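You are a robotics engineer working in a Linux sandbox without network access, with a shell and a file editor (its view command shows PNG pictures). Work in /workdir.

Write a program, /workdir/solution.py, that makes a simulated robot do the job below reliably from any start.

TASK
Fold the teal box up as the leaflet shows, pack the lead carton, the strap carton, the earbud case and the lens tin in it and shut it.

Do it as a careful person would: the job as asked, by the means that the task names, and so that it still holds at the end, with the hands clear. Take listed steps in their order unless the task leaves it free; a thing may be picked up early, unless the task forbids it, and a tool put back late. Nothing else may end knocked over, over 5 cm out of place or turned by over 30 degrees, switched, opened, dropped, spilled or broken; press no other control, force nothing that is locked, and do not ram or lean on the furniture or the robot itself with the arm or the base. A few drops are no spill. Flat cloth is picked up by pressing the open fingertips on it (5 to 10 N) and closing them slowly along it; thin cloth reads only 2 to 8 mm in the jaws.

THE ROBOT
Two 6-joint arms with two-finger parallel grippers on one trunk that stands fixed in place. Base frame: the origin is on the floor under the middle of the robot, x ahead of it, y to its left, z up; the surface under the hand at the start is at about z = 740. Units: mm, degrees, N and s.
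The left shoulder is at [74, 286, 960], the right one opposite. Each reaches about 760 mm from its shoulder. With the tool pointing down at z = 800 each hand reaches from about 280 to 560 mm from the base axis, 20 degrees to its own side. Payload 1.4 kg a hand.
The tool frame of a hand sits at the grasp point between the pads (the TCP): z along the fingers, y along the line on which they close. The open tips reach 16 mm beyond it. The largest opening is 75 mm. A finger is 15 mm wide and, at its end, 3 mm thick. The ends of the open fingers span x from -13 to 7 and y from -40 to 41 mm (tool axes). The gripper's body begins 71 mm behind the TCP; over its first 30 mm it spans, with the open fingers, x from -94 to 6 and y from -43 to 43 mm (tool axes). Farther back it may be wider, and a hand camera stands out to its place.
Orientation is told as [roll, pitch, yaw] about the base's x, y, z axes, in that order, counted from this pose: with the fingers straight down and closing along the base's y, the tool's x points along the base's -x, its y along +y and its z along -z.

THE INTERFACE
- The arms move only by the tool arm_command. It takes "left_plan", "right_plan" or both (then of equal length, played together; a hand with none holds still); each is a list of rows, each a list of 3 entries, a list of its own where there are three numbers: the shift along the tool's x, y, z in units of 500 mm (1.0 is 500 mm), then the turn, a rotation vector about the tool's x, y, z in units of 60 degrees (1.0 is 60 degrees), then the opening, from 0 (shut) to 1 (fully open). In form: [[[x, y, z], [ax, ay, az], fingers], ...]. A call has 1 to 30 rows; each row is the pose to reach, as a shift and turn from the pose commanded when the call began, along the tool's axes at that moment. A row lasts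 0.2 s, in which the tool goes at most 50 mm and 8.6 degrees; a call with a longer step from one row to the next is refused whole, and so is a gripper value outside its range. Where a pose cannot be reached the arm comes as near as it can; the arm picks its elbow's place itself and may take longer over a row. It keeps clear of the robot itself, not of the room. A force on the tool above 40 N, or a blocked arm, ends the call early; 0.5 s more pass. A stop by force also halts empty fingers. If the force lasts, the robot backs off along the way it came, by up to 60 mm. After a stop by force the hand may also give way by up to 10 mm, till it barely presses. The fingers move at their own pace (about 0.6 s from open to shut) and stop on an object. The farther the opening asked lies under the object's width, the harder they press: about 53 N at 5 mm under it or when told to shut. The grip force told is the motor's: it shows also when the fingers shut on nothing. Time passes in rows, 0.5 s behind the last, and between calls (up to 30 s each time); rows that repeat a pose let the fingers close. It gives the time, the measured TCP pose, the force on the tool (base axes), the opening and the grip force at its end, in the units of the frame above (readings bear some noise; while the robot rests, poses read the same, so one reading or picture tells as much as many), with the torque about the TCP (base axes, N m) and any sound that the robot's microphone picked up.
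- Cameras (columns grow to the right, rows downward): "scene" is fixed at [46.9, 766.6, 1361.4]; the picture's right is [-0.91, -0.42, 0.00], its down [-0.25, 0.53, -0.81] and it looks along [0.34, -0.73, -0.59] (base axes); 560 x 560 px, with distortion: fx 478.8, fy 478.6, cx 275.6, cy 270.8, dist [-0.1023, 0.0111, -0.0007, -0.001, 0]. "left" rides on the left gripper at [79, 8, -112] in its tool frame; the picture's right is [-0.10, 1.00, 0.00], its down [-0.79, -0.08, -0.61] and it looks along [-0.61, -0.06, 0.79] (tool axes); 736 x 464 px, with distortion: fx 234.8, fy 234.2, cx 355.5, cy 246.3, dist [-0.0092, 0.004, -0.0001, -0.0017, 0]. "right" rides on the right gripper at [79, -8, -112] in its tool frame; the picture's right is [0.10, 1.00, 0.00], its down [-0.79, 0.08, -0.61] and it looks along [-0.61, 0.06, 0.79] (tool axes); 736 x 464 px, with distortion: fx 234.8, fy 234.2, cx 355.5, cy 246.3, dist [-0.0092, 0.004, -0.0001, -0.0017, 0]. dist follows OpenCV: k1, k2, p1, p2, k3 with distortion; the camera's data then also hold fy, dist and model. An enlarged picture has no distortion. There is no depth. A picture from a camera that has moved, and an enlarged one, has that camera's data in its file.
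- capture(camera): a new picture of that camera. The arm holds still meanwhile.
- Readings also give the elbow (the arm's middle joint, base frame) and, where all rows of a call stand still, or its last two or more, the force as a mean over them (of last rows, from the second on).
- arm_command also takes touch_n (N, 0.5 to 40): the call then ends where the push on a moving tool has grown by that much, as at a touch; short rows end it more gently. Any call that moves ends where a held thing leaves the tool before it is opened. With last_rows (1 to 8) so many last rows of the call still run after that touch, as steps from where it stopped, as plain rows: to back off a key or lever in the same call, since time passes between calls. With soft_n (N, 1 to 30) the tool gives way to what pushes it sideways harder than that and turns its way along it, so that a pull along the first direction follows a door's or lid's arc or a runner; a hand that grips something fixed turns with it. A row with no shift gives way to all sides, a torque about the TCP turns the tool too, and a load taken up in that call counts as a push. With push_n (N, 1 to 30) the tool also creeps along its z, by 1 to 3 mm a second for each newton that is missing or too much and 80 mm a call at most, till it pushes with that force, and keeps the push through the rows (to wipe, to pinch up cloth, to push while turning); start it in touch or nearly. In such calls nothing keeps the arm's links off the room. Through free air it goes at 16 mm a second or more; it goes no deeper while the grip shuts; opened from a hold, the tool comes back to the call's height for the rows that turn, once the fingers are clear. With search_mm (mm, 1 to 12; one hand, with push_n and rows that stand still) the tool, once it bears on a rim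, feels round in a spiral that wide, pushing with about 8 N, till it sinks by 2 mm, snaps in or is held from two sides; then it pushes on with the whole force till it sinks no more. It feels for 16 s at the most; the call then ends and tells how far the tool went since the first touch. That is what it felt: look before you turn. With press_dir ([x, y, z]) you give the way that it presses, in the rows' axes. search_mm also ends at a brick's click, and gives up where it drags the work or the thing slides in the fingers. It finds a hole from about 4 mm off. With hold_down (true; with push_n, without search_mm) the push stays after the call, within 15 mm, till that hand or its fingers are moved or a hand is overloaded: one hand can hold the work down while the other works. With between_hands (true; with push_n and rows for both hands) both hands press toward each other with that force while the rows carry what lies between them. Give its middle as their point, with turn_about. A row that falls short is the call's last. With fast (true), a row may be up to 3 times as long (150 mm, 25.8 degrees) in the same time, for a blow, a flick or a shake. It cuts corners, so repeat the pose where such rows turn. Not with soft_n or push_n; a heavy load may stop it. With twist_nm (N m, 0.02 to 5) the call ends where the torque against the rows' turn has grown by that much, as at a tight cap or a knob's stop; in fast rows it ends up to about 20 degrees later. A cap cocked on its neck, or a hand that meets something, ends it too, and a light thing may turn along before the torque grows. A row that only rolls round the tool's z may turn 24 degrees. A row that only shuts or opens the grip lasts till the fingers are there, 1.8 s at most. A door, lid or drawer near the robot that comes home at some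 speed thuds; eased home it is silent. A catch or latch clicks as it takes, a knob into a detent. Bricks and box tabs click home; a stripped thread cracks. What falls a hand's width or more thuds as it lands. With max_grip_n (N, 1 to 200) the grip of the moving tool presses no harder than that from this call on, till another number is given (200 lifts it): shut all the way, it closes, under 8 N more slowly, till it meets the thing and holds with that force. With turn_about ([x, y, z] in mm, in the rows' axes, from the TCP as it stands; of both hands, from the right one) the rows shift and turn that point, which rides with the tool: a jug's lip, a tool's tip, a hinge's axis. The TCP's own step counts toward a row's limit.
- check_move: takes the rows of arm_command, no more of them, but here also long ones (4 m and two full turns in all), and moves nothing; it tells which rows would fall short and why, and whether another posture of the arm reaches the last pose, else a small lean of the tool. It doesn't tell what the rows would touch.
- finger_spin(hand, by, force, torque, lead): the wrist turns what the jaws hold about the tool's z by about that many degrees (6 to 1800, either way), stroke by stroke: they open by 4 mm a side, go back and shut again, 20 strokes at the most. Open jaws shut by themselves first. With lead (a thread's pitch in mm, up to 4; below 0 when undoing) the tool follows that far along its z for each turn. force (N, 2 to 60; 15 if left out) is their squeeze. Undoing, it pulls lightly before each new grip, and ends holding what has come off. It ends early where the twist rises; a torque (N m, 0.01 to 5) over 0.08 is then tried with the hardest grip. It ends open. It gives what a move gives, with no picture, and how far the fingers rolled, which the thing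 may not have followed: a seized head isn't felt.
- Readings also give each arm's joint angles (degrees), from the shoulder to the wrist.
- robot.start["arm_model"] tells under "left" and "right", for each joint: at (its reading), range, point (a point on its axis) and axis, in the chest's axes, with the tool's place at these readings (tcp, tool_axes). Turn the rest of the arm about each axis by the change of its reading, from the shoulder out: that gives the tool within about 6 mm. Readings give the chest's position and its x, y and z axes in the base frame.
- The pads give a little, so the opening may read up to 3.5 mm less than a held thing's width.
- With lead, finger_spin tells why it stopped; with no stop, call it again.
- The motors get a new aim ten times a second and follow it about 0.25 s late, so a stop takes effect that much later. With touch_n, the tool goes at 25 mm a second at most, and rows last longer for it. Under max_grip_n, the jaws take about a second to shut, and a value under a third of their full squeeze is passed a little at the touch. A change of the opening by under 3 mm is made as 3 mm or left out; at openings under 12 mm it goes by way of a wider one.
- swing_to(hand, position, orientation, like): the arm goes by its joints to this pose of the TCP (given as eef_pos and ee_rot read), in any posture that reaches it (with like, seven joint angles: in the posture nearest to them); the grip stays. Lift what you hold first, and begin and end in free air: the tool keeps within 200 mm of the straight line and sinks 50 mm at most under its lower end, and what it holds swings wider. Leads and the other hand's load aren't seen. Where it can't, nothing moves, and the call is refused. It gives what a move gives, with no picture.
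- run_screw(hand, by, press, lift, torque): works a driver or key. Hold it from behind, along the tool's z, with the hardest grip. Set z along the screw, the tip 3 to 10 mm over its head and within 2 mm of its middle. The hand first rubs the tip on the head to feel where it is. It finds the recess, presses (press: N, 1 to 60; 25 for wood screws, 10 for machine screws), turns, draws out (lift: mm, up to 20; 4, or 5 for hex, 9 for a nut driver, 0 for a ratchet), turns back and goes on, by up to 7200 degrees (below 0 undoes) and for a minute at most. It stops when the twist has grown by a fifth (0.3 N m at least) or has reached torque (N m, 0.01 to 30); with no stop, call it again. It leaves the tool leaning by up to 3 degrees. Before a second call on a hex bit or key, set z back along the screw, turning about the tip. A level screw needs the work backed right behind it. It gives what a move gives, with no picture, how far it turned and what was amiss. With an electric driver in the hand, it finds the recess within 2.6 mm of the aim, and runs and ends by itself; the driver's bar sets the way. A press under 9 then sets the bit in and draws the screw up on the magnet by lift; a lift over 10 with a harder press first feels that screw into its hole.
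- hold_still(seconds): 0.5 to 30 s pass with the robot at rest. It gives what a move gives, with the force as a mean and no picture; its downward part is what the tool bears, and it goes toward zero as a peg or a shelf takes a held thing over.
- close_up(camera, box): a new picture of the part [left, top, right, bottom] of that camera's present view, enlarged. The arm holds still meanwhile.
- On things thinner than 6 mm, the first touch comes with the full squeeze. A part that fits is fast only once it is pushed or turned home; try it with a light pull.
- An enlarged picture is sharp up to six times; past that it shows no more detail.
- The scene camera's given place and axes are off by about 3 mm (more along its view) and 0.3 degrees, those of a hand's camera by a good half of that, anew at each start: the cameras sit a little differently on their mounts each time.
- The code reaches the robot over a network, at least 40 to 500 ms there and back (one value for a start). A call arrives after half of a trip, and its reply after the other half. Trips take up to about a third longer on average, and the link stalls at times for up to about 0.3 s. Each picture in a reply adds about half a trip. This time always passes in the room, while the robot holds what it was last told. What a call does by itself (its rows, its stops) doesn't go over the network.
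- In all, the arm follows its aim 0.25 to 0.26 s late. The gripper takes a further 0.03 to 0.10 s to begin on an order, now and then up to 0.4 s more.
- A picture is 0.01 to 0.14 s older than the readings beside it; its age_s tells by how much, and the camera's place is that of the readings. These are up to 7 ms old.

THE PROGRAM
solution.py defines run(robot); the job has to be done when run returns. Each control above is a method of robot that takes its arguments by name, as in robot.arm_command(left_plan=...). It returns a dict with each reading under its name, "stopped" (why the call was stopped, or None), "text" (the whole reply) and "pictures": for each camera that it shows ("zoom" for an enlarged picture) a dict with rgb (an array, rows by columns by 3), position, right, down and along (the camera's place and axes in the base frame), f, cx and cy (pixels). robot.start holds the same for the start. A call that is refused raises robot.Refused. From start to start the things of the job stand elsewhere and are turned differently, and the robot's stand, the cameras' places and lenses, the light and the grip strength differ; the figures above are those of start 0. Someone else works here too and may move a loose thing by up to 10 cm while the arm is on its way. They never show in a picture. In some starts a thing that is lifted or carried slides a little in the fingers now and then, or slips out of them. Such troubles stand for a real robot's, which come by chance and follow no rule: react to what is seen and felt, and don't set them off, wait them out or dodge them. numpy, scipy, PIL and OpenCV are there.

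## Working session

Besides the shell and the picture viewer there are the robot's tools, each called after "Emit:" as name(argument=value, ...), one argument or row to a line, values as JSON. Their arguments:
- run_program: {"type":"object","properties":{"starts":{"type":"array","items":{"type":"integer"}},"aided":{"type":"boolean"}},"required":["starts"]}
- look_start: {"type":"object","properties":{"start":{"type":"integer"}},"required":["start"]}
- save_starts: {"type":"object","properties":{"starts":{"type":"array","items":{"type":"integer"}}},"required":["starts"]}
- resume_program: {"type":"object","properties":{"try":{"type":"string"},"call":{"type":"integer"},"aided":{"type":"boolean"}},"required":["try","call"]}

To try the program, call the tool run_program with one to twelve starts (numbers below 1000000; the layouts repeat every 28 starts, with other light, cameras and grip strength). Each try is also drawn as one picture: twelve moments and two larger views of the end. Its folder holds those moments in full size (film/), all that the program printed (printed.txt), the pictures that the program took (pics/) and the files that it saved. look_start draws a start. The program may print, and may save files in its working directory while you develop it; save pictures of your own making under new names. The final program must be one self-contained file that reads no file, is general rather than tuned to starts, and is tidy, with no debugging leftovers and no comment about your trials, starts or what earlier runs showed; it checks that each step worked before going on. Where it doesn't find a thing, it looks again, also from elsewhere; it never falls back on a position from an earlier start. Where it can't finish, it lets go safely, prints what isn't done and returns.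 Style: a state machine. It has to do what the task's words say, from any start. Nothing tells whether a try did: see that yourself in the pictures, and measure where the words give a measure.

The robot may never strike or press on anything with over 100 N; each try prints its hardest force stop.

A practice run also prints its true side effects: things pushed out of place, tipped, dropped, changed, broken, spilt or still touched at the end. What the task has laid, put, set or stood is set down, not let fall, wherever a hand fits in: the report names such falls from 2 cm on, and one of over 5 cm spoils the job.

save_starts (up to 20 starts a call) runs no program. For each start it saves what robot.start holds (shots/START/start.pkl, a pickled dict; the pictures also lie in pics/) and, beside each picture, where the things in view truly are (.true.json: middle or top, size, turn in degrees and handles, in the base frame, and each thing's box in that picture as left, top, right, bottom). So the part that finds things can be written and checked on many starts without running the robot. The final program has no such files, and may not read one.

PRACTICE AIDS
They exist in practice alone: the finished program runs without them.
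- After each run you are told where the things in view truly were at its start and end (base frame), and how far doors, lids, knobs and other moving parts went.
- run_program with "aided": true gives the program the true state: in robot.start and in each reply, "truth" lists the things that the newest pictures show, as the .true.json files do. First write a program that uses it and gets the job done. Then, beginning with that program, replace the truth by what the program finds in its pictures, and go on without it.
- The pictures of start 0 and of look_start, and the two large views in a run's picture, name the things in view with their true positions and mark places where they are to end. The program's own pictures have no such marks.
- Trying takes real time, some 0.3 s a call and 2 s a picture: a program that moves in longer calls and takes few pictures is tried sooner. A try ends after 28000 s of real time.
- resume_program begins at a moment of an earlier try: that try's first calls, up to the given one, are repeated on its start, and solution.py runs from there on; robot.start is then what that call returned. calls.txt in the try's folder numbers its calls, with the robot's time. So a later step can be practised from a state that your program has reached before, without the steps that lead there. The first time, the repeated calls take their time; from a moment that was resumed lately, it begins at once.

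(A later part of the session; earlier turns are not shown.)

View /workdir/tmp/a.png

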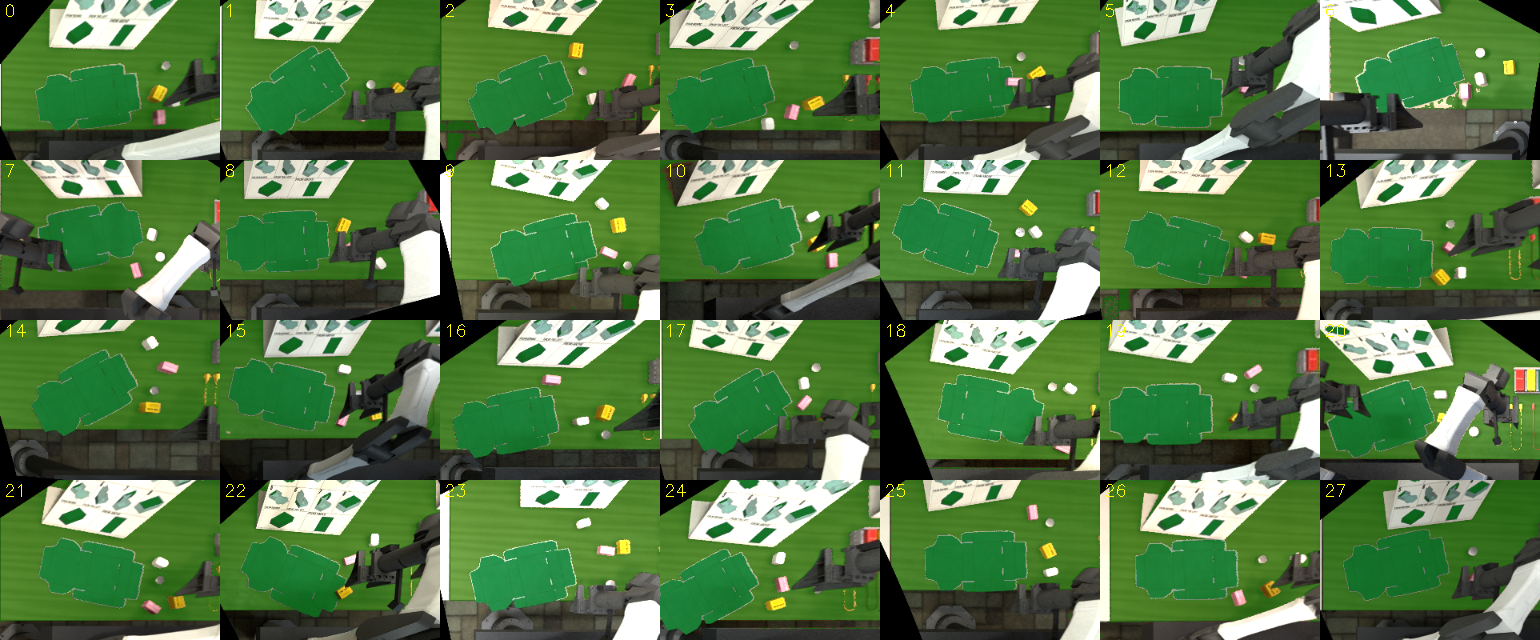

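```bash
cd /workdir; cat dev/e26.py; for r in 062 063 064 065 075; do head -c 900 runs/${r}_*/printed.txt; echo; done
```

```text
def lift_front(G,arm,holder,grip,force,top):
    def at(a,e,push,down=5):
        ang={'front':a,'top':(e-a)/2,'inner':(e-a)/2}
        w=grip.at(ang,push=V*push-W*down)
        return w._replace(lever=panel_frames(WORLD,ang)['front'](PANELS['top'].hinge)-w.tip)
    e0=G.angles['top']*2
    G.against(arm,[at(a,np.interp(a,(0,35),(e0,top)),np.interp(a,(0,35),(0,10))) for a in (9,18,27,35)],holder,force,speed=4,spin=3); G.peek('35',arm); G.show(arm)
    G.against(arm,[at(a,top,np.interp(a,(35,90),(10,14))) for a in (45,55,65)],holder,force,speed=3,spin=3); G.peek('65',arm); G.show(arm)
    G.against(arm,[at(a,top,np.interp(a,(35,90),(10,14))) for a in (75,82,90)],holder,force,speed=3,spin=3); G.peek('90',arm); G.show(arm); G.show(holder)
    G.arms.call('hold_still',seconds=5); G.peek('held',arm); G.show(arm); G.zoom()
    G.against(arm,[at(a,top-(90-a)*.8,np.interp(a,(53,90),(0,10)),2) for a in (80,70,60,53)],holder,force,speed=5,spin=4); G.peek('back',arm); G.show(arm)
    b=(top-37*.8-53)/2
    let_go(G,arm,grip,{'front':53,'top':b,'inner':b}); G.look(arm,{'front':(20,90),'inner':(-20,60)})
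def run(robot):
    G=Dev(robot); R=G.right
    G.park(R); shift_box(G,G.left,Frame.on_table(370,20,-8)); G.peek('shifted'); G.park(G.left); G.mark()
    flap=Flap(('top','inner'),vec(0,-187.5),G.near)
    for _ in range(3):
        if flap.angle(G)>=11 or pinch_up(G,R,flap)>=11: break
    G.mark()
    force=G.hold(G.left,V*60,20,leans=(30,35,25)); G.mark()
    def way(o):
        top,tilt,lean=o
        g=Grip(G,'inner',flap.edge-flap.out*15,flap.out,flap.camera_side,lean)
        return [At(flap.edge-flap.out*25+W*h,turn(flap.axis,-tilt)@leaning(flap.camera_side,lean)) for h in (0,70)]+[g.at({'front':90,'top':(top-90)/2,'inner':(top-90)/2})]
    o=G.choose(R,way,product((110,105,100,95),(15,),(0,8,16))); print(o)
    grip=take(G,R,flap,*o[1:]); G.peek('taken',R); G.mark('taken')
    lift_front(G,R,G.left,grip,force,o[0]); G.zoom(); G.mark()
Traceback (most recent call last):
  File "solution.py", line 1073, in run
    shift_box(G,G.left,Frame.on_table(370,20,-8)); G.peek('shifted'); G.withdraw(G.left); G.mark()
    ~~~~~~~~~^^^^^^^^^^^^^^^^^^^^^^^^^^^^^^^^^^^^
  File "solution.py", line 966, in shift_box
    bench.carry(arm, grip.at(), goal)
    ~~~~~~~~~~~^^^^^^^^^^^^^^^^^^^^^^
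  File "solution.py", line 744, in carry
    self.move(arm, *[At(step.t, step.R, push=ZERO) for step in steps], speed=12, spin=4)
    ~~~~~~~~~^^^^^^^^^^^^^^^^^^^^^^^^^^^^^^^^^^^^^^^^^^^^^^^^^^^^^^^^^^^^^^^^^^^^^^^^^^^
  File "solution.py", line 643, in move
    self.arms.move(self.box, {arm: way}, **options)
    ~~~~~~~~~~~~~~^^^^^^^^^
[227] shifted LS=88 LFE=88 LBE=88 RS=88 RFE=82 RBE=84 [377   4 742] -8.0 
MARK  229
     squeeze 36 0 14.2 10.1 [-0.9 -0.6 24.1]
     rolled -7.6 0.0 [-6.8 -4.5 21.8]
[246] r 147 0.66 inner=-10 | true top=3 LS=88 LFE=88 LBE=88 RS=81 RFE=82 RBE=84 [378   4 742] -7.0 
     squeeze 36 0 6.2 11.1 [-1.3 -0.9 23.5]
     rolled -7.8 5.9 [-2.9 -3.3 22. ]
[264] r 152 0.71 inner=3 | true top=2 inner=14 LS=88 LFE=88 LBE=88 RS=83 RFE=82 RBE=84 [377   4 742] -8.0 
MARK  264
MARK  271
(110, 15, 8)
     taken 10.6 2.0 56.5 [ 0.9 -1.5  0.6]
[280] taken top=14 inner=59 LS=88 LFE=88 LBE=88 RS=83 RFE=82 RBE=84 [377   4 741] -8.0 
MARK taken 280
Traceback (most recent call last):
  File "soluti
[282] 35 front=39 top=14 inner=57 LS=88 LFE=88 LBE=88 RS=83 RFE=82 RBE=84 [377   4 741] -8.0 
    r tip [  -5.6 -101.7   74. ] err [-5.6  8.8 -1. ] [ 2.4  1.5 -0.6] F [ -2.8 -12.1   4.2] gap 2.0 57.0 q [ 38  39  86  61 106  46] [ 0.2 -0.2  0.  -0.4 -2.8  0.3]
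[284] 65 front=91 top=3 inner=14 LS=88 LFE=94 LBE=88 RS=82 RFE=92 RBE=84 [377   4 741] -8.0 
    r tip [ -5.5 -56.6  95.2] err [-5.5 30.5  1.3] [ 6.8  1.1 -0.4] F [ -4.5 -12.5   4.7] gap 2.2 57.5 q [ 41  41  76  66 103  49] [ 0.9 -0.5 -1.1 -2.6 -5.5  0.7]
Traceback (most recent call last):
  File "solution.py", line 1074, in run
    lift_front(G,R,G.left,grip,20,110); G.zoom(); G.mark()
    ~~~~~~~~~~^^^^^^^^^^^^^^^^^^^
[282] 45 front=48 top=12 inner=50 LS=88 LFE=88 LBE=88 RS=83 RFE=82 RBE=84 [377   4 741] -8.0 
    r tip [ -5.8 -97.9  80.1] err [-5.8  5.9 -2.5] [ 1.8  1.5 -0.6] F [-3.2 -8.4  2.1] gap 2.0 57.1 q [ 39  40  84  64 106  47] [ 0.1  0.   0.2 -0.4 -2.4  0.3]
[284] 75 front=86 top=3 inner=20 LS=88 LFE=89 LBE=88 RS=82 RFE=89 RBE=84 [377   4 741] -8.0 
    r tip [ -6.3 -63.2  94.8] err [-6.3 14.3 -2.4] [ 3.6  1.5 -0.7] F [-1.6 -7.3  3.1] gap 2.0 56.7 q [ 42  43  74  70 105  50] [ 0.3 -0.2  0.  -1.4 -3.6  0.5]
[286] 90 front=90 top=2 inner=16 LS=88 LFE=90 LBE=88 RS=82 RFE=90 RBE=84 [377   4 742] -8.0 1
    r tip [ -6.2 -55.9  96.5] err [-6.2  6.5 -2.6] [ 2.3  2.  -0.8] F [ -6.9 -10.9  -0.5] gap 2.0 56.9 q [ 42  46  69  73 105  50] [-0.2 -0.2  0.5 -0.7 -3.1  0.2]
    l tip [-2.9 61.1  1.2] err [-3.9  2.2 -4.5] [-0.3  1.1  0.8] F [ 0.4  3.2 22.6] gap 0.0 42.9 q [ 28  38 110  22  60 -65] [-0.4  0.4 
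[316] pinch [] ['stopped', 'text', 'clock', 'truth', 'pictures'] front=90 top=70 inner=110 LS=88 LFE=90 LBE=88 RS=88 RFE=90 RBE=83 [377   4 741] -7.0 
    r tip [-70.2 -77.7  14.7] err [-5.2 -4.3 -0.3] [-0.3  1.9  0.4] F [ 1.4  1.1 31.8] gap 8.5 57.1 q [32 55 83 63 72 36] [-0.2  0.7  0.   1.2 -0.7 -0.9]
[318] loose ['heard: click, click'] ['stopped', 'text', 'clock', 'heard', 'truth', 'pictures'] front=90 top=89 inner=91 LS=89 LFE=90 LBE=88 RS=89 RFE=90 RBE=83 [377   3 741] -7.0 
    r tip [-69.9 -78.9  12.2] err [-4.9 -5.5 -2.8] [-0.8  1.6  0.3] F [-0.2  0.9 31.6] gap 12.5 0.2 q [32 55 83 62 73 36] [-0.2  0.9  0.1  0.9 -0.2 -0.7]
[320] pinch [] ['stopped', 'text', 'clock', 'truth', 'pictures'] front=90 top=90 inner=91 LS=89 LFE=90 LBE=88 RS=89 RFE=90 RBE=83 [377   3 741] -7.0 
    r tip [-69.6 -78.1  12.4] err [-4.6 -4.7 -2.6] [-0.6  1.6  0.4] F [ 0.2  1.4 30.2] gap 8.8 57.0 q [32 55 83
```

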